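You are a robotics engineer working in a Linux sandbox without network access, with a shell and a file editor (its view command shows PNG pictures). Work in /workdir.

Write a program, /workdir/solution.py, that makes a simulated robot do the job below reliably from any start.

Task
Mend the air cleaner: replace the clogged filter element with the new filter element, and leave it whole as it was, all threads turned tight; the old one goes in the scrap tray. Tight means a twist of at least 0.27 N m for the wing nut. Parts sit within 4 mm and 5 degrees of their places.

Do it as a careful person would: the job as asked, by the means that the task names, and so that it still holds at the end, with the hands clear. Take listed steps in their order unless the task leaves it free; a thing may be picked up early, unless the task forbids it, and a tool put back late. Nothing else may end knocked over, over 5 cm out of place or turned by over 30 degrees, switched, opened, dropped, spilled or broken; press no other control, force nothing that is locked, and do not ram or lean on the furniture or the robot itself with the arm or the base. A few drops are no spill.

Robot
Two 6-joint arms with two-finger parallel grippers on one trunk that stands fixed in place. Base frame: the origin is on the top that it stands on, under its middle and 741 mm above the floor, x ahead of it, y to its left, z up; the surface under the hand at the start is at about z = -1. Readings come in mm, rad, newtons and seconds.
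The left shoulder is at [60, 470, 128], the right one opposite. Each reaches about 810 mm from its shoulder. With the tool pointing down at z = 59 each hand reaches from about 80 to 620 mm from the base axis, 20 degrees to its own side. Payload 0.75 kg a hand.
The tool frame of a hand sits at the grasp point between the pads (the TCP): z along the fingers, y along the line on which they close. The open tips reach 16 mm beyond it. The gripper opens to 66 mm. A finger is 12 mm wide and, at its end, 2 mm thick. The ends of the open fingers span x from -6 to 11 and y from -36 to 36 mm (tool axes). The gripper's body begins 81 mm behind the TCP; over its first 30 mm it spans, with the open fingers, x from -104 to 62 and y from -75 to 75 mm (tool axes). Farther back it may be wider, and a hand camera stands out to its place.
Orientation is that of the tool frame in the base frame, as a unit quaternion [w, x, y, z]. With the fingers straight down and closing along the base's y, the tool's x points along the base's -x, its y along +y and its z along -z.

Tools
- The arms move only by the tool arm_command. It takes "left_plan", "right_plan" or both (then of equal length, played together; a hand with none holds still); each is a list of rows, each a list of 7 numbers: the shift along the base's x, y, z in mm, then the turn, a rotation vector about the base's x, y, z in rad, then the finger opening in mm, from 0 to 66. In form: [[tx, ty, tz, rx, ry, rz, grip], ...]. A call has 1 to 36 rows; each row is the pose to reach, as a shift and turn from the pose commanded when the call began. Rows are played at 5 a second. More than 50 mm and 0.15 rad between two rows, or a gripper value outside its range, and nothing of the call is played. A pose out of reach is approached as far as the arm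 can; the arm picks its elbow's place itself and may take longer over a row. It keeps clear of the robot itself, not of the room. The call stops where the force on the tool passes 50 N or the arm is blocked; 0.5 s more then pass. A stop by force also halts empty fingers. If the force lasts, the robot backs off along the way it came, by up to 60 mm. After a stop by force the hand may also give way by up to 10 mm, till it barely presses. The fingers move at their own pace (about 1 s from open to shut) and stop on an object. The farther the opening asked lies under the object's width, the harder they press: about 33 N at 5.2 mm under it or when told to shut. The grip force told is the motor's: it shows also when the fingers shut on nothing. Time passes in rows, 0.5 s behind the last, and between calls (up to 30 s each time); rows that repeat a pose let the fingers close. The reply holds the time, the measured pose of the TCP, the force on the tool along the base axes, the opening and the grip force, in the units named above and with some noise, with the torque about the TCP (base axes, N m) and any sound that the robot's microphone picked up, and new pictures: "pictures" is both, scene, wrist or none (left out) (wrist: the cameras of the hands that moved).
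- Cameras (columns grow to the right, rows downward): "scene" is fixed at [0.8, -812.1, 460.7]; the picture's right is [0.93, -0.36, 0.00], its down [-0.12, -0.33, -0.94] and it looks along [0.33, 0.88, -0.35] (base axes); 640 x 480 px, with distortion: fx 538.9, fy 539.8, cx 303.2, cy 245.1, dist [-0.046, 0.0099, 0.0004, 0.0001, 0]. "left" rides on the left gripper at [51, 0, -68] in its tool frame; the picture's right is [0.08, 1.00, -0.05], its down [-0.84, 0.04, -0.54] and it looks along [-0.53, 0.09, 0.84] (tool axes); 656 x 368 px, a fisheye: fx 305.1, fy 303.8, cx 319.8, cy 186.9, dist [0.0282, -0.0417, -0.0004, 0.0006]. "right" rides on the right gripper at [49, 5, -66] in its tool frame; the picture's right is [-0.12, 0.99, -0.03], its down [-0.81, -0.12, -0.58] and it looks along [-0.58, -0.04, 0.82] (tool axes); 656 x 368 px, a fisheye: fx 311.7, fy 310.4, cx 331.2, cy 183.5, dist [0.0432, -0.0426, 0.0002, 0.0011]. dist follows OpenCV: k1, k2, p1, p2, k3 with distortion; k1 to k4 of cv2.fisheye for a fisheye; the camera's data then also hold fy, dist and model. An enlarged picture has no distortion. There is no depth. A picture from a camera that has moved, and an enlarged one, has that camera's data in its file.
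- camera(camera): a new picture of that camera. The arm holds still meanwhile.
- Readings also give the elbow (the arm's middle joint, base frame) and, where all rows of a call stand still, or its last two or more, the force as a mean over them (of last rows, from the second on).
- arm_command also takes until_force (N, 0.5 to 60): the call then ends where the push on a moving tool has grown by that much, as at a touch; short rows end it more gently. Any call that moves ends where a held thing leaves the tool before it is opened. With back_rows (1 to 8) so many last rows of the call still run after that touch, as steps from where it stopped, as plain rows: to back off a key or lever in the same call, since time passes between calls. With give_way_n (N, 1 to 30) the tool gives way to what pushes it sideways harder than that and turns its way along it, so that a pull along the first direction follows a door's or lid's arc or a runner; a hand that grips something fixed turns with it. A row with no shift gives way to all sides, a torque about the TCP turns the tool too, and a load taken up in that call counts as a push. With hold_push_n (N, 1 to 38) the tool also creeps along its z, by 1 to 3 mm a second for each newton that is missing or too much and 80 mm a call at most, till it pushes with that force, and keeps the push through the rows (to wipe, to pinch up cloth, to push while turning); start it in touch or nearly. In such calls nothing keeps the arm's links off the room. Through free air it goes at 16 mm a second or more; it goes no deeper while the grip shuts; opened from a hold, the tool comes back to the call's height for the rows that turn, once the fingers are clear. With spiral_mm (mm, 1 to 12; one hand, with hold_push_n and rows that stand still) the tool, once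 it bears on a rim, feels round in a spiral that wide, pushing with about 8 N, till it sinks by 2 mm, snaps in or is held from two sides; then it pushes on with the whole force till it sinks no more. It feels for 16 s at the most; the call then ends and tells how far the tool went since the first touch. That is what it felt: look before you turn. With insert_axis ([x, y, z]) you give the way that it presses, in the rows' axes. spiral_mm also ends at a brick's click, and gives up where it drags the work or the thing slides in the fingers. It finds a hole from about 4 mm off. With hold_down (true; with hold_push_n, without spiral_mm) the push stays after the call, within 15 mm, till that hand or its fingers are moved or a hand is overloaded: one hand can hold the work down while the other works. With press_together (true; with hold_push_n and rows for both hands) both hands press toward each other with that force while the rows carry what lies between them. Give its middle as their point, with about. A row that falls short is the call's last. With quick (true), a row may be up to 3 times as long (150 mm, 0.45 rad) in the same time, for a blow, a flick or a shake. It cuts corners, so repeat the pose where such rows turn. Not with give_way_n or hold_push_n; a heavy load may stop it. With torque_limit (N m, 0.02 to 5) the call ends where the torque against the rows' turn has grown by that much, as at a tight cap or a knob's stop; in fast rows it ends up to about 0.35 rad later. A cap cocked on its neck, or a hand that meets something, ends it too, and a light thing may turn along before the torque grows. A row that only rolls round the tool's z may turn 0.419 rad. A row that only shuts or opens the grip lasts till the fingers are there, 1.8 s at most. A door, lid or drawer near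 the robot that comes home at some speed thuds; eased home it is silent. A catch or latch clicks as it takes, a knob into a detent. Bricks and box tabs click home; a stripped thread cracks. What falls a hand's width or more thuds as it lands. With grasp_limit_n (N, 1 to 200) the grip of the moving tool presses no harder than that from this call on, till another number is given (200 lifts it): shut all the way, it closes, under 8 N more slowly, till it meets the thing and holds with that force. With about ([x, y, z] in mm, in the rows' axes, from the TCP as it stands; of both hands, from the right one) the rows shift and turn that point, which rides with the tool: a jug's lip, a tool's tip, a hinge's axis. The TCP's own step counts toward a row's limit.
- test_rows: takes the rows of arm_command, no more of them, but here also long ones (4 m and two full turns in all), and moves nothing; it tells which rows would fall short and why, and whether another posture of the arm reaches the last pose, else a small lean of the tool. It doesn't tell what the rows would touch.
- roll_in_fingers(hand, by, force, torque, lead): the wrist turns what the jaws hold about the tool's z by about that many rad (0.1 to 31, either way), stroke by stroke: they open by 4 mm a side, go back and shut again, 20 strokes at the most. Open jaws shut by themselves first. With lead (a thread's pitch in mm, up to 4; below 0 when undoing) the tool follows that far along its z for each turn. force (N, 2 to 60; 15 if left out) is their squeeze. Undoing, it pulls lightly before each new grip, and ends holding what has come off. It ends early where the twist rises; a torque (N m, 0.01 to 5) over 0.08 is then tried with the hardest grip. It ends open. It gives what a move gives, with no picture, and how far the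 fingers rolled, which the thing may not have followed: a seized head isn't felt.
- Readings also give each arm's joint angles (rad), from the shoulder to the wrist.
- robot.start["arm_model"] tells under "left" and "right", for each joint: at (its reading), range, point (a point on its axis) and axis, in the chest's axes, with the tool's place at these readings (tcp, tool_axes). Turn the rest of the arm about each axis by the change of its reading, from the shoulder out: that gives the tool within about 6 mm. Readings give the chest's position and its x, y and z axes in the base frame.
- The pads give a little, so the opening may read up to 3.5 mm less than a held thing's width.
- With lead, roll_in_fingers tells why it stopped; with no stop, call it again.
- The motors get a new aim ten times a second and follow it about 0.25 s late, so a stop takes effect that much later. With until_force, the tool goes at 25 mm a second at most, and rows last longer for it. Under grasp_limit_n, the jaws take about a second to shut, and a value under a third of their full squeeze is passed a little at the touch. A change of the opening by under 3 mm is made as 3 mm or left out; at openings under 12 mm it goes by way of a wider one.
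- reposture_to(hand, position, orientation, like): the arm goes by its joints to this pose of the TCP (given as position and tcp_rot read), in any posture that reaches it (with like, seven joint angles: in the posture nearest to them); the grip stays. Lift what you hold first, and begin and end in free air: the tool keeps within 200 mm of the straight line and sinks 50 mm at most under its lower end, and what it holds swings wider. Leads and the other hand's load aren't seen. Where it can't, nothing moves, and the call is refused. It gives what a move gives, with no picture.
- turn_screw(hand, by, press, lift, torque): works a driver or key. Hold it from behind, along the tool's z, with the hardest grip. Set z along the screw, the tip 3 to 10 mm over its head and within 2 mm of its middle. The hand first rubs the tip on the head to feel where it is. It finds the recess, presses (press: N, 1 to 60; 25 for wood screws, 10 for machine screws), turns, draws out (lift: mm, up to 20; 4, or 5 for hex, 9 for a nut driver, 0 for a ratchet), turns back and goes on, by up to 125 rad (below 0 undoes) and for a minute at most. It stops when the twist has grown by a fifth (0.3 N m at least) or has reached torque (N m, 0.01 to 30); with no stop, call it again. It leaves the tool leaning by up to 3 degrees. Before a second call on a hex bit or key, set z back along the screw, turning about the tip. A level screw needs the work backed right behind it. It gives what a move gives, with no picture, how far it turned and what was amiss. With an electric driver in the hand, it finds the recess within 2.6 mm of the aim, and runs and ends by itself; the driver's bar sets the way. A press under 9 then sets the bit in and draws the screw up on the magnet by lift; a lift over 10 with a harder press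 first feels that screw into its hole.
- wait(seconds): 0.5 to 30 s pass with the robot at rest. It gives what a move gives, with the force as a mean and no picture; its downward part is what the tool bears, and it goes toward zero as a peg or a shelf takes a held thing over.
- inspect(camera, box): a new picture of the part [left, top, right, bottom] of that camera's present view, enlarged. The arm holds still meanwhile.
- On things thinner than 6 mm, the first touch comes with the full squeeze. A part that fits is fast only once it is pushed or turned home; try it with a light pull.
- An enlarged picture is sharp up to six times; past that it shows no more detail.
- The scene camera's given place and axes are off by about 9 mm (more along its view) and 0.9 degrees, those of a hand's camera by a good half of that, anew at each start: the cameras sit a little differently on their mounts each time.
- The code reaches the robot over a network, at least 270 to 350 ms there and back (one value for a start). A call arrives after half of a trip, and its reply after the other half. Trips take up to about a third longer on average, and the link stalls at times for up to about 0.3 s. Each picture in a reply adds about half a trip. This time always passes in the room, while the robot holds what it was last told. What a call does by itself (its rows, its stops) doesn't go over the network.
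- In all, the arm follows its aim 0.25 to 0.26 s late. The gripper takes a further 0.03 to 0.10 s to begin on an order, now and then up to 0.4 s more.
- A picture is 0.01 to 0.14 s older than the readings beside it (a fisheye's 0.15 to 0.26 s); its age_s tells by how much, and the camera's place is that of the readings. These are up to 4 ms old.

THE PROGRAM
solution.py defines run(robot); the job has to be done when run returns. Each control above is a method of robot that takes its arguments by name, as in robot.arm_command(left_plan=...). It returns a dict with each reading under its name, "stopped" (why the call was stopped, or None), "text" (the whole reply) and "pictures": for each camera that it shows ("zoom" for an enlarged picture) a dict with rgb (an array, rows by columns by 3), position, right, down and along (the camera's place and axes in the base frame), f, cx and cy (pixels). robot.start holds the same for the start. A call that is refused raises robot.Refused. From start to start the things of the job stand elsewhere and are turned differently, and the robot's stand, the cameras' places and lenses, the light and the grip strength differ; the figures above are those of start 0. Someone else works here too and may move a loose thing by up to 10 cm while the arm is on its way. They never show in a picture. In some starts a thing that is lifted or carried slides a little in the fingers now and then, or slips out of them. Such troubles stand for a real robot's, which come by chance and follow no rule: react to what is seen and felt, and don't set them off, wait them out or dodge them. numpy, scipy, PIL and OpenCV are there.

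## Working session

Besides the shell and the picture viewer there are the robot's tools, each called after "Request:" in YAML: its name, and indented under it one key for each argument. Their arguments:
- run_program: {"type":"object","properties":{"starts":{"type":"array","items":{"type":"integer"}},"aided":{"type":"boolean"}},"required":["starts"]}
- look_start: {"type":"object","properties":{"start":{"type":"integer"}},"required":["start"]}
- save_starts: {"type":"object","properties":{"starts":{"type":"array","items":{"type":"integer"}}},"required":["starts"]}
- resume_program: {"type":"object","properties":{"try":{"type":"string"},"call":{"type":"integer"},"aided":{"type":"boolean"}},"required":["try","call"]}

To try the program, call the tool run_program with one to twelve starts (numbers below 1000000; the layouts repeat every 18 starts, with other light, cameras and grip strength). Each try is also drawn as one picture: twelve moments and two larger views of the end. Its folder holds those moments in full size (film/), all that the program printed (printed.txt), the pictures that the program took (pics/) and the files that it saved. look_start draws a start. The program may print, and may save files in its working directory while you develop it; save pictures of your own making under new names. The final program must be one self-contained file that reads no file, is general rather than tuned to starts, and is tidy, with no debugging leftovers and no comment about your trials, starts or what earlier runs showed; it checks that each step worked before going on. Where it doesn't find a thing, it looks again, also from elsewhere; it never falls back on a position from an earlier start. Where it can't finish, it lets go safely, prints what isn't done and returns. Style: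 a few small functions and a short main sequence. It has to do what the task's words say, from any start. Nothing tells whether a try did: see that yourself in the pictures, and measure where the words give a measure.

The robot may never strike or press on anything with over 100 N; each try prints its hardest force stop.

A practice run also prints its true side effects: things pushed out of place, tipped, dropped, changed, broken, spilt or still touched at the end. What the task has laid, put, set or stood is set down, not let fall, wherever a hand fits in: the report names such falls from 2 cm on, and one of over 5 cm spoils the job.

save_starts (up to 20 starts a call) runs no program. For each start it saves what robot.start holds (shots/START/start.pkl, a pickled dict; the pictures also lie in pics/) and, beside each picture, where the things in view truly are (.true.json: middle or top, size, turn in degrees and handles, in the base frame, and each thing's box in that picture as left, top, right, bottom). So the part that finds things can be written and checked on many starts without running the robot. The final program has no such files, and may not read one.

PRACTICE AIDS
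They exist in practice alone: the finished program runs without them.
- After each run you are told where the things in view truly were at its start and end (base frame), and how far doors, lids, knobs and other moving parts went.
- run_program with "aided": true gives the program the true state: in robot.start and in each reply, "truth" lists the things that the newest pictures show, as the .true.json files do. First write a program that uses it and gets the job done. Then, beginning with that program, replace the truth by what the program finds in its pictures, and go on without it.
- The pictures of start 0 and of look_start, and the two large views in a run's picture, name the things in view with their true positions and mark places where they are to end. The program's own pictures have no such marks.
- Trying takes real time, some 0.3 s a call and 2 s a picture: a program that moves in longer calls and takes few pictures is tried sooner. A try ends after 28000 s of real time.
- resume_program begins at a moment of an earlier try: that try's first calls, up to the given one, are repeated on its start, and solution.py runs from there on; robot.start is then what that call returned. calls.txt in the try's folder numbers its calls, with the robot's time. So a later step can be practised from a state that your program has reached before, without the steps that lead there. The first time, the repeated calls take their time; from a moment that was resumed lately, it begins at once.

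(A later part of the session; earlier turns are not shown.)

```bash
cd /workdir && ls -R runs/002_start1 | head -50; head -c 600 runs/002_start1/printed.txt; cat runs/002_start1/calls.txt; cat > mont.py <<'EOF'
import sys,cv2,numpy as np
def mont(files,out,cols=3,scale=1.0):
    ims=[]
    for f in files:
        im=cv2.imread(f) if isinstance(f,str) else f
        if scale!=1: im=cv2.resize(im,None,fx=scale,fy=scale,interpolation=cv2.INTER_AREA if scale<1 else cv2.INTER_CUBIC)
        else: im=im.copy()
        if isinstance(f,str):
            p=f.split('/'); t=(p[-3]+' ' if len(p)>2 else '')+p[-1][:-4]
            cv2.putText(im,t,(3,12),0,0.4,(0,0,0),3);cv2.putText(im,t,(3,12),0,0.4,(0,255,255),1)
        ims.append(im)
    h=max(i.shape[0] for i in ims);w=max(i.shape[1] for i in ims)
    rows=(len(ims)+cols-1)//cols
    m=np.zeros((rows*h,cols*w,3),np.uint8)
    for k,i in enumerate(ims): m[k//cols*h:k//cols*h+i.shape[0],k%cols*w:k%cols*w+i.shape[1]]=i
    cv2.imwrite(out,m)
if __name__=='__main__':
    mont(sys.argv[3:],'/tmp/m.jpg',int(sys.argv[1]),float(sys.argv[2]))
EOF
python3 mont.py 3 1 runs/002_start1/pics/*zoom*.png
```

```text
runs/002_start1:
calls.txt
film
film.png
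pics
printed.txt
solution.py

runs/002_start1/film:
00_0s.png
01_0s.png
02_0s.png
03_0s.png
04_0s.png
05_0s.png
06_3s.png
07_3s.png
08_3s.png
09_3s.png
10_3s.png
11_3s.png

runs/002_start1/pics:
000_left.json
000_left.png
000_right.json
000_right.png
000_scene.json
000_scene.png
001_zoom.json
001_zoom.png
002_zoom.json
002_zoom.png
003_zoom.json
003_zoom.png
004_zoom.json
004_zoom.png
005_zoom.json
005_zoom.png
006_zoom.json
006_zoom.png
['Refused', 'start']
[{'name': 'new filter element', 'centre': [400.0, -213.0, 18.0], 'size': [117.0, 117.0, 39.0], 'yaw': 64.0, 'tilt': 0, 'foot_top_z': [-2.0, 38.0]}, {'name': 'air cleaner lid', 'centre': [371.0, -53.0, 117.0], 'size': [132.0, 132.0, 25.0], 'yaw': -89.0, 'tilt': 0, 'foot_top_z': [104.0, 130.0]}, {'name': 'sealing washer', 'centre': [371.0, -53.0, 134.0], 'size': [25.0, 25.0, 8.0], 'yaw': -89.0, 'tilt': 0, 'foot_top_z': [130.0, 138.0]}, {'name': 'wing nut', 'centre': [371.0, -53.0, 148.0], 'size': [36.0, 13.0, 19.0], 'yaw': -89.0, 'tilt': 0, 'foot_top_z': [138.0, 157.0]}, {'n1 0.2 s inspect
2 0.7 s inspect
3 1.3 s inspect
4 1.8 s inspect
5 2.3 s inspect
6 2.8 s inspect
```

View /tmp/m.jpg

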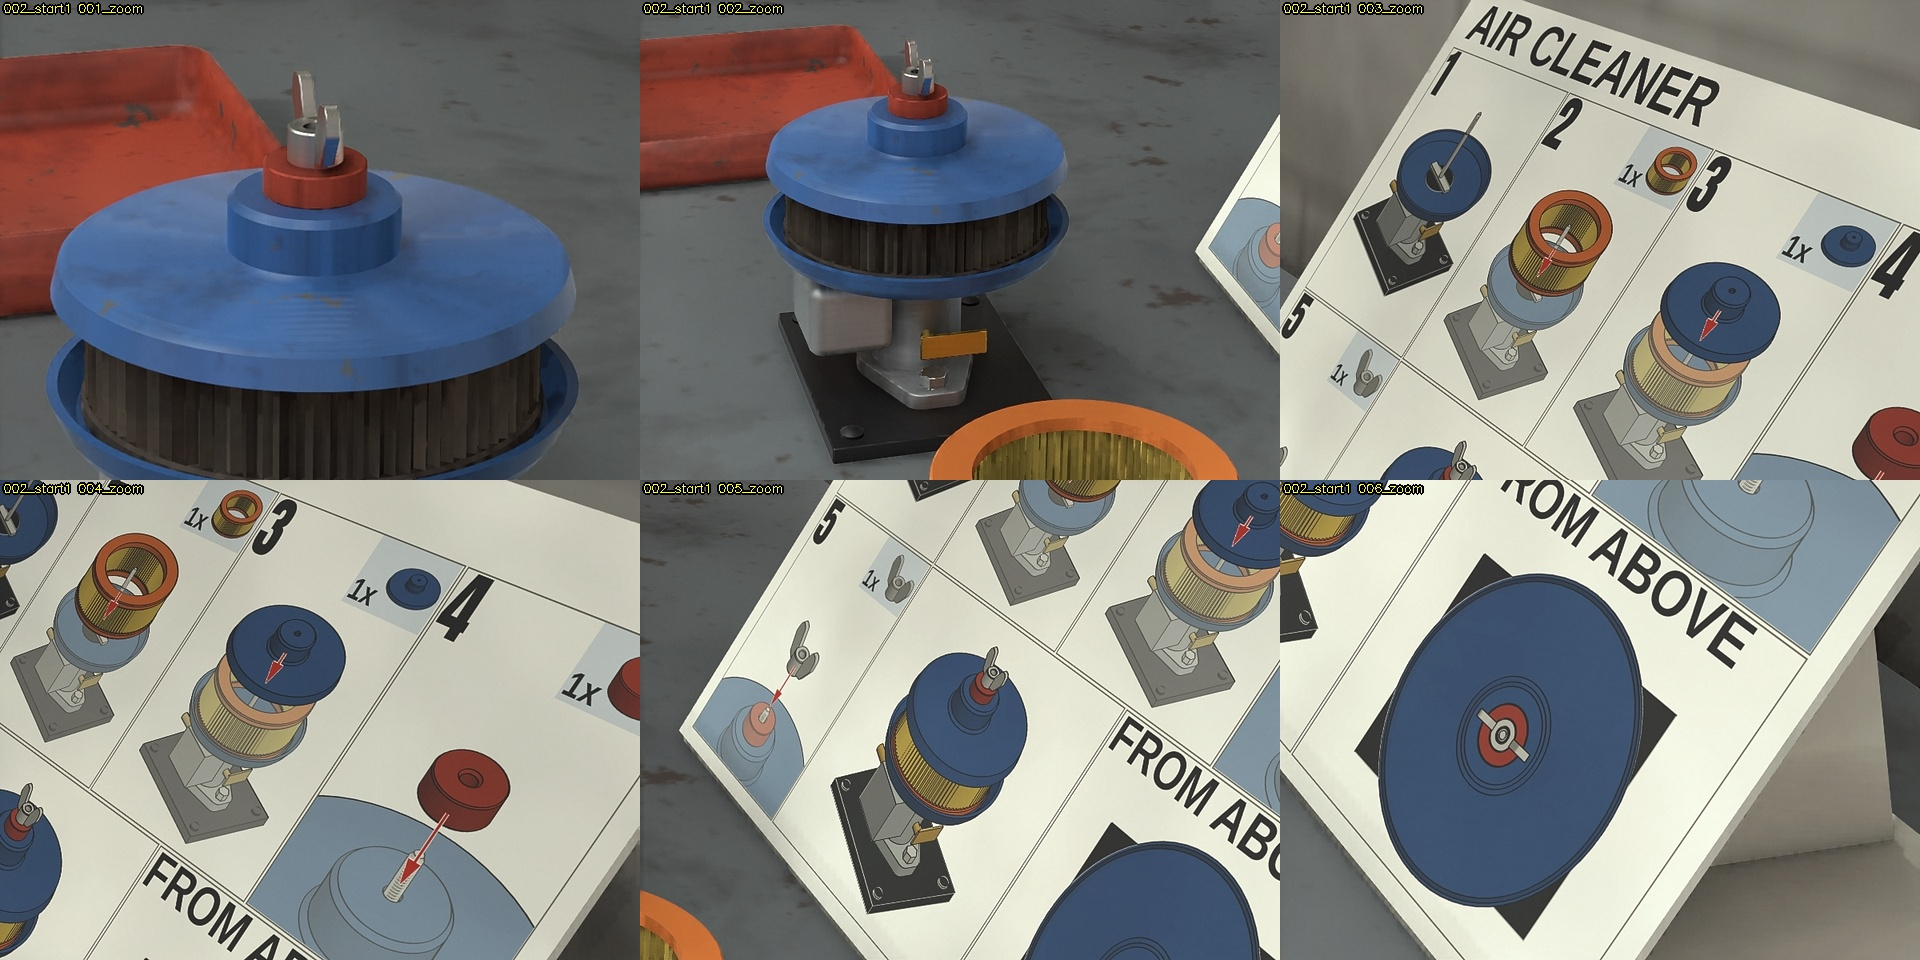

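```bash
cd /workdir
cat > solution.py <<'EOF'
import numpy as np, cv2, pickle, time, os
from scipy.spatial.transform import Rotation as Rot
np.set_printoptions(precision=2,suppress=True,linewidth=200)
LOG=[]
DOWN=np.diag([-1.,1,-1])
def Rz(a): return Rot.from_rotvec([0,0,a]).as_matrix()
class B:
    def __init__(s,robot): s.r=robot; s.last=robot.start; LOG.append(('start',{},robot.start))
    def call(s,name,**k):
        r=getattr(s.r,name)(**k); LOG.append((name,k,r))
        if 'left_position' in r: s.last=r
        return r
    def pose(s,h):
        q=s.last[h+'_tcp_rot']
        return np.array(s.last[h+'_position']),Rot.from_quat([*q[1:],q[0]]).as_matrix()
    def move(s,h,p,R,g,step=30,hold=0,**k):
        p0,R0=s.pose(h); d=np.array(p)-p0; w=Rot.from_matrix(R@R0.T).as_rotvec()
        n=int(max(1,np.ceil(np.linalg.norm(d)/step),np.ceil(np.linalg.norm(w)/0.14)))
        rows=[[*(d*i/n),*(w*i/n),g] for i in list(range(1,n+1))+[n]*hold]
        r=s.call('arm_command',**{h+'_plan':rows},**k)
        p1,R1=s.pose(h)
        print('t',r['time'],'d',d,'err',p1-p,np.degrees(Rot.from_matrix(R1@R.T).as_rotvec()),'F',r[h+'_wrist_force'],r[h+'_moment'],r['stopped'])
        return r
def run(robot):
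    b=B(robot); print(os.getcwd())
    t0=time.time()
    r=b.move('left',[300,400,300],DOWN,66); print(r['text']); print(r.keys())
    c=np.array([359,-46,0.])
    yaw=np.arctan2(424,299)
    for z in (230,190):
        for a in (0,1.5,-1.5,0):
            for i in range(3):
                b.move('right',c+[0,0,z],Rz(yaw+a)@DOWN,66)
            b.call('camera',camera='right')
            print(time.time()-t0)
    for g in (40,20,0):
        r=b.call('arm_command',right_plan=[[0,0,0,0,0,0,g]],pictures='wrist'); print(r['text'])
    b.call('arm_command',right_plan=[[0,0,0,0,0,0,50]],pictures='both')
    b.call('inspect',camera='right',box=[220,80,440,245])
    b.call('inspect',camera='right',box=[100,0,560,345])
    print('small steps')
    for ax in range(3):
        for sg in (1,1,1,1,1,-1,-1,-1,-1,-1,-1,-1,1,1):
            p0,_=b.pose('right'); d=np.zeros(3); d[ax]=sg
            r=b.call('arm_command',right_plan=[[*d,0,0,0,50]])
            print(d,b.pose('right')[0]-p0,r['right_wrist_force'],r['right_joint angles'])
    print(time.time()-t0)
    pickle.dump(LOG,open('log.pkl','wb'))
EOF
```

```text
(no output)
```

Request:
run_program:
  starts: [0]
  aided: true

```text
start 0: the program ran to its end; ended at 98 s after 81 calls; force stops 0; side effects: none; picture: runs/003_start0/film.png
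truly, at the start (base frame, mm): new filter element middle [195.0, -300.0, 18.0], turned 165.0 degrees; air cleaner lid middle [359.0, -46.0, 116.0], turned -101.0 degrees; sealing washer middle [359.0, -46.0, 133.0], turned -101.0 degrees; wing nut middle [359.0, -46.0, 146.0], turned -101.0 degrees; clogged filter element middle [359.0, -46.0, 91.0], turned -101.0 degrees; scrap top [385.0, 304.0, 3.0], turned -114.0 degrees; scrap tray middle [385.0, 304.0, 16.0], turned -114.0 degrees; air cleaner leaflet middle [596.0, -249.0, 133.0], turned -103.0 degrees
truly, at the end (base frame, mm): new filter element middle [195.0, -300.0, 18.0], turned 165.0 degrees; air cleaner lid middle [359.0, -46.0, 116.0], turned -101.0 degrees; sealing washer middle [359.0, -46.0, 133.0], turned -101.0 degrees; wing nut middle [359.0, -46.0, 146.0], turned -101.0 degrees; clogged filter element middle [359.0, -46.0, 91.0], turned -101.0 degrees; scrap top [385.0, 304.0, 3.0], turned -114.0 degrees; air cleaner leaflet middle [596.0, -249.0, 133.0], turned -103.0 degrees; scrap tray middle [385.0, 304.0, 16.0], turned -114.0 degrees
  0.8  2.9] [-9.9, -15.7, -7.8] [0.958, 0.641, 0.0, 0.749, -0.003, 1.758, -0.005]
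[0. 1. 0.] [-0.4  0.7  1.6] [-12.6, -17.4, -8.6] [0.958, 0.641, 0.0, 0.744, -0.003, 1.759, -0.005]
[0. 1. 0.] [-0.5  0.8  0.9] [-12.7, -18.2, -7.9] [0.96, 0.641, 0.0, 0.74, -0.003, 1.761, -0.003]
[ 0. -1.  0.] [-0.2 -0.2  0. ] [-12.7, -16.8, -8.9] [0.96, 0.641, 0.0, 0.74, -0.003, 1.761, -0.003]
[ 0. -1.  0.] [0.  0.1 0. ] [4.9, 5.3, 5.9] [0.96, 0.641, 0.0, 0.74, -0.003, 1.763, -0.003]
[ 0. -1.  0.] [-0.1 -0.6 -3.6] [3.9, 6.5, 4.3] [0.96, 0.641, 0.0, 0.752, -0.003, 1.756, -0.003]
[ 0. -1.  0.] [-0.5 -0.6 -2.8] [7.9, 11.9, 6.0] [0.96, 0.641, 0.0, 0.761, -0.003, 1.751, -0.003]
[ 0. -1.  0.] [-0.2  0.  -1.8] [9.4, 12.7, 6.6] [0.96, 0.641, 0.0, 0.766, -0.003, 1.749, -0.003]
[ 0. -1.  0.] [-0.3 -0.4 -3.1] [9.7, 15.7, 6.4] [0.96, 0.641, 0.0, 0.778, -0.003, 1.744, -0.003]
[ 0. -1.  0.] [ 0.2 -1.3 -2.7] [11.2, 15.8, 4.0] [0.958, 0.641, 0.0, 0.787, -0.003, 1.74, -0.005]
[0. 1. 0.] [ 0.   0.  -0.1] [2.5, 4.6, -1.7] [0.958, 0.641, 0.0, 0.787, -0.003, 1.74, -0.005]
[0. 1. 0.] [0.1 0.1 0.5] [-4.0, -7.1, -7.4] [0.958, 0.641, 0.0, 0.785, -0.003, 1.742, -0.005]
[0. 0. 1.] [0.1 0.  1.3] [-5.3, -6.3, -7.7] [0.958, 0.641, 0.0, 0.782, -0.003, 1.744, -0.005]
[0. 0. 1.] [-0.1  0.   2.1] [-6.0, -7.5, -6.5] [0.958, 0.641, 0.0, 0.773, -0.003, 1.751, -0.005]
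[0. 0. 1.] [0.  0.1 1. ] [-6.0, -7.8, -7.5] [0.958, 0.641, 0.0, 0.771, -0.003, 1.752, -0.005]
[0. 0. 1.] [-0.1  0.   2.3] [-7.9, -8.2, -7.2] [0.958, 0.641, 0.0, 0.763, -0.003, 1.758, -0.005]
[0. 0. 1.] [0.3 0.  2.2] [-7.3, -9.3, -7.1] [0.958, 0.641, 0.0, 0.756, -0.003, 1.763, -0.005]
[ 0.  0. -1.] [0.  0.  0.1] [-2.3, -2.3, -3.2] [0.958, 0.641, 0.0, 0.754, -0.003, 1.763, -0.005]
[ 0.  0. -1.] [0. 0. 0.] [4.7, 5.3, 2.7] [0.958, 0.641, 0.0, 0.754, -0.003, 1.763, -0.005]
[ 0.  0. -1.] [ 0.4  0.5 -0.4] [8.3, 13.5, 5.8] [0.958, 0.641, 0.0, 0.756, -0.003, 1.759, -0.005]
[ 0.  0. -1.] [ 0.   0.1 -0.6] [9.6, 13.0, 6.5] [0.958, 0.641, 0.0, 0.759, -0.003, 1.758, -0.005]
[ 0.  0. -1.] [-0.2 -0.2 -2.6] [9.9, 14.8, 6.6] [0.958, 0.641, 0.0, 0.766, -0.003, 1.752, -0.005]
[ 0.  0. -1.] [ 0.   0.2 -3. ] [11.0, 14.6, 7.1] [0.958, 0.641, 0.0, 0.777, -0.003, 1.744, -0.005]
[ 0.  0. -1.] [ 0.2 -0.1 -1.4] [11.1, 15.9, 5.9] [0.958, 0.641, 0.0, 0.782, -0.003, 1.74, -0.005]
[0. 0. 1.] [ 0.   0.  -0.1] [10.5, 13.4, 5.2] [0.958, 0.641, 0.0, 0.782, -0.003, 1.74, -0.005]
[0. 0. 1.] [0. 0. 0.] [0.5, 1.7, -2.1] [0.958, 0.641, 0.0, 0.782, -0.003, 1.74, -0.005]
55.209497928619385
```

```bash
cd /workdir && ls runs/003_start0; cut -c1-220 runs/003_start0/printed.txt | head -150 | grep -v "^left_\|^chest\|elbow"; python3 mont.py 3 1 $(ls runs/003_start0/pics/*.png | tail -n +4)
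```

```text
calls.txt
film
film.png
log.pkl
pics
printed.txt
solution.py
/workdir/runs/003_start0
t 2.9 d [ 17.8 328.6  -4.4] err [ 3.6 -2.7  5.1] [-0.8   0.46  0.  ] F [8.8, -3.9, 6.4] [0.01, -0.35, 0.03] None
time: 2.9
right_position: [268.7, -110.4, 305.2]
right_tcp_rot: [-0.003, 0.0, 1.0, -0.006]
right_wrist_force: [-4.0, -7.2, -7.1]
right_moment: [0.22, -0.24, -0.04]
right_opening: 66.0
right_gripper_force: 0.1
right_joint angles: [1.044, 0.269, 0.0, 0.951, 0.002, 1.937, 1.044]
left joints allow a turn about the tool's z of: [3.316, -2.793]
t 5.1 d [ 90.3  64.4 -75.2] err [-2.7 -2.6  0.8] [ 0.4   0.98 -0.19] F [-13.3, -18.6, -9.9] [0.19, -0.11, -0.06] None
t 6.1 d [ 2.7  2.6 -0.8] err [ 1.9 -1.   0.4] [-0.    0.26 -0.14] F [-11.9, -17.3, -9.2] [0.22, -0.06, 0.01] None
t 7.1 d [-1.9  1.  -0.4] err [ 1.9  1.2 -8.6] [-0.67  0.55  0.22] F [9.4, 13.3, 7.8] [-0.17, 0.21, 0.02] None
4.580706834793091
t 10.6 d [-1.9 -1.2  8.6] err [-1.8  1.3  8.4] [ 0.54  1.51 -0.16] F [-4.6, -7.1, -1.8] [0.19, -0.23, -0.09] None
t 11.6 d [ 1.8 -1.3 -8.4] err [  3.7   2.5 -17.9] [-1.31  1.44  0.2 ] F [13.9, 19.2, 8.0] [-0.14, 0.16, 0.03] None
t 12.6 d [-3.7 -2.5 17.9] err [ 0.5 -0.8 -1.5] [-0.07  0.15  0.24] F [8.5, 10.9, 2.4] [0.0, 0.05, 0.08] None
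8.076295137405396
t 15.8 d [-0.5  0.8  1.5] err [-3.5 -4.1 18. ] [-2.93  0.14 97.86] F [-2.4, -5.1, -1.6] [0.17, -0.17, -0.01] None
t 19.3 d [  3.5   4.1 -18. ] err [ -1.    4.3 -19.4] [-3.03  1.08  0.39] F [-0.7, 0.1, -4.8] [0.2, -0.26, 0.02] None
t 20.3 d [ 1.  -4.3 19.4] err [1.5 0.  0.7] [ 0.11 -0.03 -0.44] F [13.5, 19.8, 9.1] [-0.27, 0.12, 0.0] None
12.529801368713379
t 23.7 d [-1.5  0.  -0.7] err [-3.5 -4.3 20.2] [ 1.66  2.28 -0.65] F [-0.6, -0.8, 2.4] [0.12, -0.18, -0.05] None
t 24.7 d [  3.5   4.3 -20.2] err [  4.3   2.3 -22.4] [-2.39  1.86 -0.14] F [14.2, 19.5, 6.5] [-0.12, 0.22, 0.01] None
t 25.9 d [-4.3 -2.3 22.4] err [ 0.4 -0.5  1.4] [-0.1  -0.05  0.22] F [-0.8, -0.8, -6.0] [0.24, -0.13, 0.02] None
15.677974700927734
t 27.5 d [ -0.4   0.5 -41.4] err [-1.  -1.6  2.6] [ 0.47 -0.4   0.32] F [14.5, 19.2, 5.9] [-0.11, 0.2, 0.02] None
t 28.5 d [ 1.   1.6 -2.6] err [-1.3 -2.  10.4] [ 0.73 -0.66  0.22] F [-7.9, -12.5, -7.0] [0.22, -0.13, 0.02] None
t 29.5 d [  1.3   2.  -10.4] err [-0.3 -0.4  6.1] [ 0.47 -0.4  -0.04] F [-11.7, -17.4, -8.8] [0.16, -0.22, 0.03] None
17.92424964904785
t 32.9 d [ 0.3  0.4 -6.1] err [-1.   1.9 -0.4] [-0.33  1.46 -0.52] F [-13.3, -18.5, -8.6] [0.25, -0.14, -0.04] None
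t 34.0 d [ 1.  -1.9  0.4] err [  1.8   1.4 -16.9] [-1.28  1.19  0.35] F [14.2, 19.7, 5.4] [-0.17, 0.2, -0.02] None
t 35.0 d [-1.8 -1.4 16.9] err [ 1.1  0.3 -4. ] [-0.69  0.12 -0.01] F [9.0, 13.4, 2.1] [-0.07, 0.1, 0.03] None
21.2363543510437
t 40.7 d [-1.1 -0.3  4. ] err [-3.  -1.1 21.9] [-4.04  1.72  0.61] F [-11.8, -15.3, -8.0] [0.12, -0.17, -0.03] None
t 41.7 d [  3.    1.1 -21.9] err [  0.6   2.4 -18.2] [-1.85  1.47 -0.19] F [13.6, 20.4, 4.9] [-0.17, 0.0, 0.05] None
t 42.7 d [-0.6 -2.4 18.2] err [ 0.3 -0.4  0. ] [ 0.44 -0.12 -0.19] F [13.3, 20.5, 7.2] [-0.17, 0.24, -0.04] None
25.426268339157104
t 46.1 d [-0.3  0.4  0. ] err [-1.6 -2.6 16.8] [ 1.24  2.58 -0.55] F [-6.7, -10.2, -4.1] [0.16, -0.04, -0.01] None
t 47.1 d [  1.6   2.6 -16.8] err [ 1.2  0.1 -0.4] [-0.21  0.66  0.22] F [4.2, 3.6, 4.8] [-0.18, 0.2, -0.01] None
t 48.1 d [-1.2 -0.1  0.4] err [ 0.9  0.6 -9.6] [-0.82  0.35  0.32] F [9.7, 13.5, 6.0] [-0.15, 0.23, 0.05] None
28.611449718475342
time: 49.9
right_position: [360.0, -45.5, 179.4]
right_tcp_rot: [-0.007, -0.463, 0.887, -0.006]
right_wrist_force: [11.1, 15.3, 5.5]
right_mean force: [10.88, 14.87, 5.98]
right_moment: [-0.23, 0.13, 0.01]
right_opening: 40.0
right_gripper_force: 0.1
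right_joint angles: [0.956, 0.641, 0.0, 0.777, -0.003, 1.744, -0.005]
right joints allow a turn about the tool's z of: [2.967, -2.967]
time: 51.3
right_position: [360.0, -45.5, 179.4]
right_tcp_rot: [-0.007, -0.463, 0.887, -0.006]
right_wrist_force: [8.6, 12.3, 4.5]
right_mean force: [9.76, 13.35, 4.94]
right_moment: [-0.13, 0.05, -0.01]
right_opening: 20.0
right_gripper_force: 0.0
right_joint angles: [0.956, 0.641, 0.0, 0.777, -0.003, 1.744, -0.005]
right joints allow a turn about the tool's z of: [2.967, -2.967]
time: 52.7
right_position: [360.0, -45.5, 179.4]
right_tcp_rot: [-0.007, -0.463, 0.887, -0.006]
right_wrist_force: [9.4, 11.9, 4.3]
right_mean force: [9.18, 12.49, 4.32]
right_moment: [-0.07, 0.08, 0.01]
right_opening: 0.0
right_gripper_force: 25.9
right_joint angles: [0.956, 0.641, 0.0, 0.777, -0.003, 1.744, -0.005]
right joints allow a turn about the tool's z of: [2.967, -2.967]
small steps
[1. 0. 0.] [ 0.  -0.1 -0.1] [-5.3, -7.2, -6.4] [0.956, 0.641, 0.0, 0.777, -0.003, 1.744, -0.005]
[1. 0. 0.] [0.  0.  0.4] [-6.8, -8.8, -6.7] [0.956, 0.641, 0.0, 0.777, -0.003, 1.744, -0.007]
[1. 0. 0.] [ 0.4 -0.1  1.3] [-7.5, -8.9, -7.5] [0.956, 0.641, 0.0, 0.771, -0.003, 1.747, -0.007]
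[1. 0. 0.] [1.4 0.3 3.3] [-9.0, -12.6, -6.9] [0.955, 0.641, 0.0, 0.761, -0.003, 1.751, -0.009]
[1. 0. 0.] [ 1.1 -0.3  3.6] [-12.2, -16.2, -7.7] [0.953, 0.639, 0.0, 0.749, -0.003, 1.756, -0.01]
[-1.  0.  0.] [0.2 0.1 0.5] [-4.2, -8.1, -3.7] [0.953, 0.639, 0.0, 0.747, -0.003, 1.758, -0.01]
[-1.  0.  0.] [0. 0. 0.] [-5.2, -8.1, -4.5] [0.953, 0.639, 0.0, 0.747, -0.003, 1.758, -0.01]
[-1.  0.  0.] [-0.6 -0.6 -1.4] [6.9, 8.9, 5.2] [0.953, 0.641, 0.0, 0.752, -0.003, 1.758, -0.01]
[-1.  0.  0.] [ 0.   0.  -0.1] [8.4, 9.5, 6.1] [0.953, 0.641, 0.0, 0.752, -0.003, 1.758, -0.01]
[-1.  0.  0.] [-0.5 -0.5 -4. ] [10.1, 12.2, 6.7] [0.953, 0.641, 0.0, 0.764, -0.003, 1.751, -0.01]
[-1.  0.  0.] [-0.9  0.6 -0.3] [10.6, 13.0, 6.0] [0.955, 0.641, 0.0, 0.764, -0.003, 1.751, -0.009]
[-1.  0.  0.] [-0.8  0.  -3.4] [11.9, 16.0, 7.0] [0.956, 0.641, 0.0, 0.777, -0.003, 1.745, -0.007]
[1. 0. 0.] [ 0.   0.  -0.1] [10.7, 16.5, 6.5] [0.956, 0.641, 0.0, 0.777, -0.003, 1.745, -0.007]
[1. 0. 0.] [ 0.  -0.1  0. ] [-0.5, -2.1, -3.5] [0.956, 0.641, 0.0, 0.777, -0.003, 1.745, -0.007]
[0. 1. 0.] [0.3 0.4 1.5] [-7.0, -9.9, -7.3] [0.956, 0.641, 0.0, 0.771, -0.003, 1.747, -0.007]
[0. 1. 0.] [0.4 0.6 4.3] [-9.4, -12.9, -7.6] [0.956, 0.641, 0.0, 0.759, -0.003, 1.752, -0.007]
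[0. 1. 0.] [-0.4  0.8  2.9] [-9.9, -15.7, -7.8] [0.958, 0.641, 0.0, 0.749, -0.003, 1.758, -0.005]
[0. 1. 0.] [-0.4  0.7  1.6] [-12.6, -17.4, -8.6] [0.958, 0.641, 0.0, 0.744, -0.003, 1.759, -0.005]
[0. 1. 0.] [-0.5  0.8  0.9] [-12.7, -18.2, -7.9] [0.96, 0.641, 0.0, 0.74, -0.003, 1.761, -0.003]
[ 0. -1.  0.] [-0.2 -0.2  0. ] [-12.7, -16.8, -8.9] [0.96, 0.641, 0.0, 0.74, -0.003, 1.761, -0.003]
[ 0. -1.  0.] [0.  0.1 0. ] [4.9, 5.3, 5.9] [0.96, 0.641, 0.0, 0.74, -0.003, 1.763, -0.003]
[ 0. -1.  0.] [-0.1 -0.6 -3.6] [3.9, 6.5, 4.3] [0.96, 0.641, 0.0, 0.752, -0.003, 1.756, -0.003]
[ 0. -1.  0.] [-0.5 -0.6 -2.8] [7.9, 11.9, 6.0] [0.96, 0.641, 0.0, 0.761, -0.003, 1.751, -0.003]
[ 0. -1.  0.] [-0.2  0.  -1.8] [9.4, 12.7, 6.6] [0.96, 0.641, 0.0, 0.766, -0.003, 1.749, -0.003]
[ 0. -1.  0.] [-0.3 -0.4 -3.1] [9.7, 15.7, 6.4] [0.96, 0.641, 0.0, 0.778, -0.003, 1.744, -0.003]
[ 0. -1.  0.] [ 0.2 -1.3 -2.7] [11.2, 15.8, 4.0] [0.958, 0.641, 0.0, 0.787, -0.003, 1.74, -0.005]
[0. 1. 0.] [ 0.   0.  -0.1] [2.5, 4.6, -1.7] [0.958, 0.641, 0.0, 0.787, -0.003, 1.74, -0.005]
[0. 1. 0.] [0.1 0.1 0.5] [-4.0, -7.1, -7.4] [0.958, 0.641, 0.0, 0.785, -0.003, 1.742, -0.005]
```

View /tmp/m.jpg

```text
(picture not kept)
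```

```bash
cd /workdir && cat > kin.py <<'EOF'
import numpy as np
from scipy.spatial.transform import Rotation as Rot
np.set_printoptions(precision=2,suppress=True,linewidth=200)
def rv(w): return Rot.from_rotvec(w).as_matrix()
def lg(R): return Rot.from_matrix(R).as_rotvec()
def pose(r,h):
    q=r[h+'_tcp_rot']; return np.array(r[h+'_position']),Rot.from_quat([*q[1:],q[0]]).as_matrix()
J=[0,1,3,4,5,6]
class Kin:
    def __init__(s,start,h):
        m=start['arm_model'][h]; c=np.array([0,0,128.])
        s.at=np.array(m['at'])[J]; s.pt=np.array(m['point'])[J]+c; s.ax=np.array(m['axis'])[J]; s.ax/=np.linalg.norm(s.ax,axis=1)[:,None]
        s.tcp=np.array(m['tcp'])+c; s.R=Rot.from_matrix(np.array(m['tool_axes']).T).as_matrix(); s.rng=np.array(m['range'])[J]
    def fk(s,q):
        R=np.eye(3);t=np.zeros(3);A=[];P=[]
        for a,p,d in zip(s.ax,s.pt,q-s.at):
            A.append(R@a);P.append(R@p+t)
            r=rv(a*d); t=R@(p-r@p)+t; R=R@r
        p=R@s.tcp+t; A=np.array(A)
        return p,R@s.R,np.vstack([np.cross(A,p-np.array(P)).T,A.T])
    def ik(s,p,R,q):
        q=np.array(q,float)
        for i in range(30):
            p0,R0,Jm=s.fk(q); e=np.r_[p-p0,lg(R@R0.T)]
            d=np.linalg.solve(Jm,e); q+=d*min(1,.3/(abs(d).max()+1e-12))
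            if abs(d).max()<1e-7:break
        return q
EOF
python3 -c "
from kin import *
import pickle
L=pickle.load(open('runs/003_start0/log.pkl','rb'))
K=Kin(L[0][2],'right'); p,R=pose(L[0][2],'right')
qp=None
for n,k,r in L[1:]:
    if 'right_plan' not in k: continue
    row=np.array(k['right_plan'][-1]); p=p+row[:3]; R=rv(row[3:6])@R
    q=np.array(r['right_joint angles'])[J]; pm,Rm=pose(r,'right')
    qc=K.ik(p,R,q)
    print(len(k['right_plan']),row[:3].round(1),'e',(pm-p).round(1),'dqc',(1000*(qc-(qp if qp is not None else qc))).round(),'q-qc',(1000*(q-qc)).round(),'fk',(K.fk(q)[0]-pm).round(1))
    qp=qc
print([ (n,r['text'][-300:]) for n,k,r in L if 'fall' in r['text'] or 'short' in r['text'] or 'reach' in r['text']][:3])
print(L[10][2]['text']); print(L[9][2].keys(), L[9][2]['text'])
for n,k,r in L:
    if n=='inspect': print(k,r['text'],{a:b for a,b in r['pictures']['zoom'].items() if a!='rgb'})
print(K.fk(q)[2])
"
```

```text
7 [ 90.3  64.4 -75.2] e [-3.  -2.8  0.8] dqc [0. 0. 0. 0. 0. 0.] q-qc [ -5. -30.  54.  17. -19.   6.] fk [ 0.1 -0.1 -0.3]
1 [ 2.7  2.6 -0.8] e [-1.1 -3.8  1.2] dqc [  6.  32. -57. -20.  21.  -6.] q-qc [-10. -24.  39.  23. -10.   5.] fk [0.  0.2 0.4]
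1 [-1.9  1.  -0.4] e [ 0.8 -2.6 -7.4] dqc [  5. -13.  26.  -4. -16.   2.] q-qc [-12.  -4.  32.  23.  -8.  -0.] fk [-0.1  0.4  0.5]
11 [-1.9 -1.2  8.6] e [-1.  -1.3  1. ] dqc [  -14.   -19.     5.    43.    -2. -1493.] q-qc [  -2.   92. -182.    9.  120.    7.] fk [-0.3  0.1  0. ]
1 [ 1.8 -1.3 -8.4] e [  2.7   1.2 -16.9] dqc [  6. -50. 122. -29. -80.  -8.] q-qc [  -8.   86. -101.   15.   76.    0.] fk [-0.1  0.1  0.3]
1 [-3.7 -2.5 17.9] e [  3.2   0.4 -18.4] dqc [  6. -35.   1.  -8.   1.   7.] q-qc [-10.  79. -81.  16.  68.  -7.] fk [-0.1  0.2  0.4]
22 [-0.5  0.8  1.5] e [-0.3 -3.7 -0.4] dqc [  -6.  105. -169.   24.  194. 3007.] q-qc [   17.    68.  -165.   -62.    36. -1725.] fk [-0.2  0.1  0.4]
13 [  3.5   4.1 -18. ] e [ -1.3   0.6 -19.8] dqc [ -19. -100.  220.   48. -246. 1700.] q-qc [   27.   150.  -209.   -69.   174. -1711.] fk [ 0.2 -0.6  0.1]
1 [ 1.  -4.3 19.4] e [  0.2   0.6 -19.1] dqc [-13. -54.  31.  17. -31.  -2.] q-qc [   28.   141.  -194.   -70.   164. -1701.] fk [-0.5  0.4 -0.5]
11 [-1.5  0.  -0.7] e [-3.3 -3.7  1.1] dqc [  -14.   330.  -604.    67.   447. -1460.] q-qc [   26.   -99.   163.   -81.  -123. -1721.] fk [-0.2  0.3  0.3]
1 [  3.5   4.3 -20.2] e [  1.   -1.4 -21.3] dqc [ 18.  75. -87. -58.  14. -25.] q-qc [   20.  -199.   459.   -78.  -267. -1723.] fk [ 0.4 -0.1  0. ]
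1 [-4.3 -2.3 22.4] e [  1.4  -1.9 -19.9] dqc [  4. -36. -16.  -1.  -0.   1.] q-qc [   20.  -226.   508.   -81.  -288. -1728.] fk [ 0.2  0.1 -0. ]
2 [ -0.4   0.5 -41.4] e [  0.4  -3.5 -17.3] dqc [   0. -280.  686.  -11. -406.  -26.] q-qc [   20.   -65.   173.   -70.  -126. -1700.] fk [ 0.7 -0.1  0.3]
1 [ 1.   1.6 -2.6] e [-0.9 -5.5 -6.9] dqc [ -0.  25. -37.   1.  22.   7.] q-qc [   20.   -94.   190.   -71.  -131. -1709.] fk [ 0.6 -0.3  0.2]
1 [  1.3   2.  -10.4] e [-1.2 -5.9 -0.8] dqc [-0. 22. -4.  2. -1.  4.] q-qc [   20.  -103.   183.   -71.  -127. -1704.] fk [ 0.4 -0.1  0.5]
11 [ 0.3  0.4 -6.1] e [-2.2 -4.  -1.2] dqc [   40.    57.   -84.  -112.    65. -1494.] q-qc [  -21.  -119.   219.    58.  -153. -1703.] fk [-0.5  0.6  0.4]
1 [ 1.  -1.9  0.4] e [ -0.4  -2.6 -18.1] dqc [  3. -45.  81. -18. -56.  -8.] q-qc [  -24.   -73.   192.    62.  -143. -1714.] fk [-0.2  0.4 -0.1]
1 [-1.8 -1.4 16.9] e [  0.7  -2.3 -22.1] dqc [  3. -27. -10.  -5.   7.   7.] q-qc [  -26.   -65.   193.    59.  -139. -1712.] fk [ 0.2 -0.4 -0.5]
22 [-1.1 -0.3  4. ] e [-2.3 -3.4 -0.2] dqc [ -44.  -38.   56.  124.  -44. 2992.] q-qc [   29.   106.  -195.   -76.   167. -1711.] fk [-0.6  0.2 -0.2]
1 [  3.    1.1 -21.9] e [ -1.7  -1.  -18.4] dqc [ -10. -103.  259.   16. -230.  -12.] q-qc [   28.   110.  -133.   -73.   144. -1688.] fk [ 0.5 -0.5  0.1]
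1 [-0.6 -2.4 18.2] e [ -1.4  -1.4 -18.4] dqc [ -2. -40.   9.  -1. -10.  -6.] q-qc [   29.    93.  -102.   -72.   119. -1683.] fk [-0.1  0.1 -0.3]
11 [-0.3  0.4  0. ] e [-3.  -4.  -1.6] dqc [  -14.   259.  -464.    50.   387. -1476.] q-qc [   25.  -140.   260.   -74.  -172. -1708.] fk [ 0.1 -0.1 -0.6]
1 [  1.6   2.6 -16.8] e [-1.8 -3.9 -2. ] dqc [  19.  -42.  134.  -56. -101.  -18.] q-qc [   22.   -96.   180.   -62.  -127. -1702.] fk [-0.2  0.3 -0.5]
1 [-1.2 -0.1  0.4] e [ -0.9  -3.3 -11.6] dqc [  4. -22.  39.  -8. -27.   4.] q-qc [   20.   -74.   170.   -65.  -125. -1702.] fk [0.8 0.2 0.1]
1 [0 0 0] e [ -0.8  -3.4 -12.6] dqc [ 0. -0.  0. -0. -0.  0.] q-qc [   20.   -74.   176.   -65.  -126. -1702.] fk [ 0.3 -0.3 -0.7]
1 [0 0 0] e [ -0.8  -3.4 -12.6] dqc [0. 0. 0. 0. 0. 0.] q-qc [   20.   -74.   176.   -65.  -126. -1702.] fk [ 0.3 -0.3 -0.7]
1 [0 0 0] e [ -0.8  -3.4 -12.6] dqc [0. 0. 0. 0. 0. 0.] q-qc [   20.   -74.   176.   -65.  -126. -1702.] fk [ 0.3 -0.3 -0.7]
1 [0 0 0] e [ -0.8  -3.4 -12.6] dqc [0. 0. 0. 0. 0. 0.] q-qc [   20.   -74.   176.   -65.  -126. -1702.] fk [ 0.3 -0.3 -0.7]
1 [1. 0. 0.] e [ -1.8  -3.5 -12.7] dqc [-2.  5. -9.  0.  4. -1.] q-qc [   22.   -79.   185.   -65.  -130. -1701.] fk [ 0.3 -0.2 -0.6]
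1 [1. 0. 0.] e [ -2.8  -3.5 -12.3] dqc [-2.  5. -9.  0.  4. -1.] q-qc [   23.   -84.   194.   -65.  -135. -1702.] fk [ 0.3 -0.2 -1. ]
1 [1. 0. 0.] e [ -3.4  -3.6 -11. ] dqc [-2.  5. -9.  0.  4. -1.] q-qc [   25.   -89.   198.   -65.  -136. -1700.] fk [ 0.1  0.2 -0.5]
1 [1. 0. 0.] e [-3.  -3.3 -7.7] dqc [ -2.   5. -10.   0.   4.  -1.] q-qc [   25.   -94.   197.   -65.  -136. -1701.] fk [-0.5  0.1 -0.9]
1 [1. 0. 0.] e [-2.9 -3.6 -4.1] dqc [ -1.   5. -10.   0.   5.  -1.] q-qc [   25.  -101.   195.   -65.  -136. -1701.] fk [-0.4  0.4  0.1]
1 [-1.  0.  0.] e [-1.7 -3.5 -3.6] dqc [ 1. -5. 10. -0. -5.  1.] q-qc [   23.   -96.   183.   -65.  -129. -1702.] fk [-0.6  0.2  0.2]
1 [-1.  0.  0.] e [-0.7 -3.5 -3.6] dqc [ 2. -5. 10. -0. -4.  1.] q-qc [   22.   -91.   174.   -65.  -125. -1703.] fk [-0.6  0.2  0.2]
1 [-1.  0.  0.] e [-0.3 -4.1 -5. ] dqc [ 2. -5.  9. -0. -4.  1.] q-qc [   20.   -84.   169.   -65.  -121. -1705.] fk [-0.4  0.3 -0.9]
1 [-1.  0.  0.] e [ 0.7 -4.1 -5.1] dqc [ 2. -5.  9. -0. -4.  1.] q-qc [   19.   -79.   160.   -65.  -116. -1706.] fk [-0.4  0.3 -0.8]
1 [-1.  0.  0.] e [ 1.2 -4.6 -9.1] dqc [ 2. -5.  9. -0. -4.  1.] q-qc [   17.   -74.   163.   -65.  -119. -1707.] fk [-0.1  0.5 -0.3]
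1 [-1.  0.  0.] e [ 1.3 -4.  -9.4] dqc [ 2. -5.  9. -0. -4.  1.] q-qc [   18.   -69.   155.   -65.  -115. -1707.] fk [-0.1  0.5 -0. ]
1 [-1.  0.  0.] e [  1.5  -4.  -12.8] dqc [ 2. -5.  8. -0. -4.  1.] q-qc [   17.   -65.   159.   -65.  -117. -1707.] fk [-0.1  0.1 -0.5]
1 [1. 0. 0.] e [  0.5  -4.  -12.9] dqc [-2.  5. -8.  0.  4. -1.] q-qc [   19.   -69.   168.   -65.  -121. -1705.] fk [-0.1  0.1 -0.4]
1 [1. 0. 0.] e [ -0.5  -4.1 -12.9] dqc [-2.  5. -9.  0.  4. -1.] q-qc [   20.   -74.   176.   -65.  -125. -1704.] fk [-0.1  0.2 -0.4]
1 [0. 1. 0.] e [ -0.2  -4.7 -11.4] dqc [  1.   7. -12.   0.   5.   1.] q-qc [   19.   -80.   182.   -65.  -129. -1706.] fk [-0.1  0.3 -0.1]
1 [0. 1. 0.] e [ 0.2 -5.1 -7.1] dqc [  1.   7. -12.   0.   6.   1.] q-qc [   18.   -87.   183.   -65.  -129. -1707.] fk [-0.1  0.3 -0.9]
1 [0. 1. 0.] e [-0.2 -5.3 -4.2] dqc [  1.   7. -13.   0.   6.   2.] q-qc [   19.   -94.   186.   -65.  -129. -1707.] fk [-0.4  0.3 -0.8]
1 [0. 1. 0.] e [-0.6 -5.6 -2.6] dqc [  1.   7. -13.   0.   6.   2.] q-qc [   18.  -101.   194.   -65.  -134. -1708.] fk [ 0.3  0.1 -0.9]
1 [0. 1. 0.] e [-1.1 -5.8 -1.7] dqc [  1.   7. -14.   0.   6.   2.] q-qc [   19.  -109.   204.   -66.  -139. -1708.] fk [ 0.1  0.  -0.7]
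1 [ 0. -1.  0.] e [-1.3 -5.  -1.7] dqc [-1. -7. 14. -0. -6. -2.] q-qc [   20.  -101.   190.   -65.  -132. -1706.] fk [ 0.3  0.2 -0.7]
1 [ 0. -1.  0.] e [-1.3 -3.9 -1.7] dqc [-1. -7. 13. -0. -6. -2.] q-qc [   21.   -94.   177.   -65.  -124. -1705.] fk [ 0.1 -0.2 -0.7]
1 [ 0. -1.  0.] e [-1.4 -3.5 -5.3] dqc [-1. -7. 13. -0. -6. -2.] q-qc [   22.   -87.   176.   -65.  -125. -1703.] fk [-0.   0.1 -0.6]
1 [ 0. -1.  0.] e [-1.9 -3.1 -8.1] dqc [-1. -7. 12. -0. -6. -1.] q-qc [   23.   -80.   172.   -65.  -125. -1702.] fk [ 0.3  0.4 -0.5]
1 [ 0. -1.  0.] e [-2.1 -2.1 -9.9] dqc [-1. -7. 12. -0. -5. -1.] q-qc [   24.   -74.   165.   -65.  -121. -1700.] fk [ 0.3  0.2 -0.1]
1 [ 0. -1.  0.] e [ -2.4  -1.5 -13. ] dqc [-1. -6. 12. -0. -5. -1.] q-qc [   25.   -68.   166.   -65.  -121. -1699.] fk [ 0.1 -0.1 -0.6]
1 [ 0. -1.  0.] e [ -2.2  -1.8 -15.7] dqc [-1. -6. 11. -0. -5. -1.] q-qc [   24.   -61.   163.   -65.  -120. -1699.] fk [ 0.4  0.1 -0.5]
1 [0. 1. 0.] e [ -2.2  -2.8 -15.8] dqc [  1.   6. -11.   0.   5.   1.] q-qc [   23.   -68.   175.   -65.  -125. -1701.] fk [ 0.4  0.1 -0.4]
1 [0. 1. 0.] e [ -2.1  -3.7 -15.3] dqc [  1.   6. -12.   0.   5.   1.] q-qc [   22.   -74.   184.   -65.  -128. -1702.] fk [ 0.3 -0.1 -0.3]
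1 [0. 0. 1.] e [ -2.   -3.7 -15. ] dqc [ 0.  2. -7.  0.  5.  0.] q-qc [   22.   -76.   189.   -65.  -132. -1702.] fk [ 0.2 -0.  -0.7]
1 [0. 0. 1.] e [ -2.1  -3.7 -13.9] dqc [ 0.  2. -8.  0.  5.  0.] q-qc [   22.   -78.   187.   -65.  -130. -1703.] fk [ 0.3 -0.  -0.2]
1 [0. 0. 1.] e [ -2.1  -3.6 -13.9] dqc [ 0.  2. -8.  0.  5.  0.] q-qc [   22.   -81.   193.   -65.  -134. -1703.] fk [ 0.3 -0.1 -0.6]
1 [0. 0. 1.] e [ -2.2  -3.6 -12.6] dqc [ 0.  2. -8.  0.  5.  0.] q-qc [   22.   -83.   193.   -65.  -134. -1703.] fk [ 0.5 -0.  -0.5]
1 [0. 0. 1.] e [ -1.9  -3.6 -11.4] dqc [ 0.  2. -8.  0.  6.  0.] q-qc [   22.   -85.   194.   -65.  -134. -1704.] fk [ 0.2 -0.  -0.7]
1 [ 0.  0. -1.] e [ -1.9  -3.6 -10.3] dqc [-0. -2.  8. -0. -6. -0.] q-qc [   22.   -83.   184.   -65.  -129. -1703.] fk [ 0.3  0.2 -0.2]
1 [ 0.  0. -1.] e [-1.9 -3.6 -9.3] dqc [-0. -2.  8. -0. -5. -0.] q-qc [   22.   -81.   176.   -65.  -123. -1703.] fk [ 0.3  0.2 -0.2]
1 [ 0.  0. -1.] e [-1.5 -3.1 -8.7] dqc [-0. -2.  8. -0. -5. -0.] q-qc [   22.   -78.   170.   -65.  -122. -1703.] fk [ 0.2  0.1 -0.4]
1 [ 0.  0. -1.] e [-1.5 -3.  -8.3] dqc [-0. -2.  8. -0. -5. -0.] q-qc [   22.   -76.   166.   -65.  -118. -1702.] fk [ 0.1 -0.2 -0.6]
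1 [ 0.  0. -1.] e [-1.7 -3.2 -9.9] dqc [-0. -2.  7. -0. -5. -0.] q-qc [   22.   -74.   165.   -65.  -118. -1702.] fk [ 0.4  0.2 -0.1]
1 [ 0.  0. -1.] e [ -1.7  -3.  -11.9] dqc [-0. -2.  7. -0. -5. -0.] q-qc [   22.   -72.   169.   -65.  -121. -1702.] fk [ 0.3 -0.1 -0.4]
1 [ 0.  0. -1.] e [ -1.5  -3.1 -12.3] dqc [-0. -2.  7. -0. -5. -0.] q-qc [   22.   -70.   167.   -65.  -120. -1701.] fk [ 0.2  0.  -0.4]
1 [0. 0. 1.] e [ -1.5  -3.1 -13.4] dqc [ 0.  2. -7.  0.  5.  0.] q-qc [   22.   -72.   174.   -65.  -125. -1702.] fk [ 0.2  0.  -0.3]
1 [0. 0. 1.] e [ -1.5  -3.1 -14.4] dqc [ 0.  2. -7.  0.  5.  0.] q-qc [   22.   -74.   181.   -65.  -130. -1702.] fk [ 0.2  0.  -0.3]
[('arm_command', ".8, 292.9]\nright hand out of reach, approached as far as the arm can: row 10 (row 10: the arm is stretched; short by 2.0 mm and 0.07 rad)\nright joints allow a turn about the tool's z of: [3.142, -2.793]\nchest position: [0.1, 0.0, 128.1]\nchest axes: [[1.0, 0.0, 0.0], [0.0, 1.0, 0.0], [0.0, 0.0, 1.0]]")]
time: 15.8
left_position: [303.7, 398.3, 305.3]
left_tcp_rot: [-0.004, -0.001, 1.0, -0.007]
left_wrist_force: [9.3, -3.5, 6.2]
left_moment: [-0.02, -0.34, 0.06]
left_opening: 66.0
left_gripper_force: 0.0
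left_joint angles: [0.272, -0.316, 0.0, 1.639, 0.017, 1.82, 0.279]
left_elbow: [24.9, 480.0, 432.0]
right_position: [355.5, -50.1, 248.0]
right_tcp_rot: [0.005, -0.55, 0.835, -0.022]
right_wrist_force: [-2.4, -5.1, -1.6]
right_moment: [0.17, -0.17, -0.01]
right_opening: 66.0
right_gripper_force: 0.1
right_joint angles: [0.976, 0.803, 0.0, 0.227, -0.054, 2.117, -0.218]
right_elbow: [204.1, -256.8, 292.9]
right hand out of reach, approached as far as the arm can: row 10 (row 10: the arm is stretched; short by 2.0 mm and 0.07 rad)
right joints allow a turn about the tool's z of: [3.142, -2.793]
chest position: [0.1, 0.0, 128.1]
chest axes: [[1.0, 0.0, 0.0], [0.0, 1.0, 0.0], [0.0, 0.0, 1.0]]
dict_keys(['stopped', 'text', 'taken', 'truth', 'pictures']) taken
{'camera': 'right', 'box': [220, 80, 440, 245]} 2.77 times; it has an f, cx and cy of its own {'position': array([328.3, -82.2, 245.9]), 'right': array([-0.75,  0.67,  0.03]), 'down': array([0.56, 0.61, 0.56]), 'along': array([ 0.36,  0.44, -0.83]), 'f': 862.7, 'cx': 331.7, 'cy': 392.8, 'age_s': 0.245}
{'camera': 'right', 'box': [100, 0, 560, 345]} 0.98 times; it has an f, cx and cy of its own {'position': array([328.3, -82.2, 245.9]), 'right': array([-0.75,  0.67,  0.03]), 'down': array([0.56, 0.61, 0.56]), 'along': array([ 0.36,  0.44, -0.83]), 'f': 306.9, 'cx': 330.6, 'cy': 348.8, 'age_s': 0.24}
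[[-424.82   28.33  -89.5  -161.09 -115.      0.08]
 [ 299.45   40.29 -127.28  113.38 -163.36   -0.14]
 [   0.   -519.75 -292.62   -0.56    4.16    0.  ]
 [   0.     -0.82   -0.82    0.57   -0.82   -0.01]
 [   0.      0.58    0.58    0.81    0.58   -0.02]
 [   1.      0.      0.      0.15   -0.     -1.  ]]
```

```bash
cd /workdir
cat > solution.py <<'EOF'
import sys; sys.path.insert(0,'/workdir')
import numpy as np, cv2, pickle, time, os
from kin import *
LOG=[]
DOWN=np.diag([-1.,1,-1])
def Rz(a): return rv([0,0,a])
def run(robot):
    h='right'; K=Kin(robot.start,h)
    yaw=0.6
    p=np.array([60+450*np.cos(yaw),-470+450*np.sin(yaw),250.]);R=Rz(yaw)@DOWN
    qq=Rot.from_matrix(R).as_quat()
    r=robot.reposture_to(hand=h,position=list(p),orientation=[qq[3],*qq[:3]]); print(r['text'])
    qc=K.ik(p,R,np.array(r[h+'_joint angles'])[J]); q0=qc.copy()
    D=[]
    def go(qs,tag):
        nonlocal qc
        p0,R0,_=K.fk(qc); rows=[]
        for q in qs:
            p1,R1,_=K.fk(q); rows.append([*(p1-p0),*lg(R1@R0.T),66])
        r=robot.arm_command(**{h+'_plan':rows}); qc=np.array(qs[-1])
        if r['stopped'] or 'reach' in r['text']: print(r['text'])
        qm=K.ik(*pose(r,h),qc)
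        D.append((tag,r['time'],qc.copy(),qm,np.array(r[h+'_joint angles'])[J],r[h+'_wrist_force'],r[h+'_moment']))
    go([qc],'z')
    for sg in [1]*14+[-1]*28+[1]*14: go([qc+sg*0.005*np.array([1,1,-1,1,1,1])],'sweep')
    rng=np.random.default_rng(0)
    for i in range(40):
        q=q0+rng.uniform(-.04,.04,6); go([(qc+q)/2,q],'rand'); go([q],'hold')
    for i in range(12):
        q=q0+rng.uniform(-.02,.02,6)
        A=np.array([.015,.035,-.03,.025,.02,.015])
        go([(qc+q)/2,q]+[q+A*(-1)**(k//2)*(1-(k//2)/8) for k in range(16)]+[q],'dither')
    pickle.dump(D,open('D.pkl','wb'))
EOF
```

```text
(no output)
```

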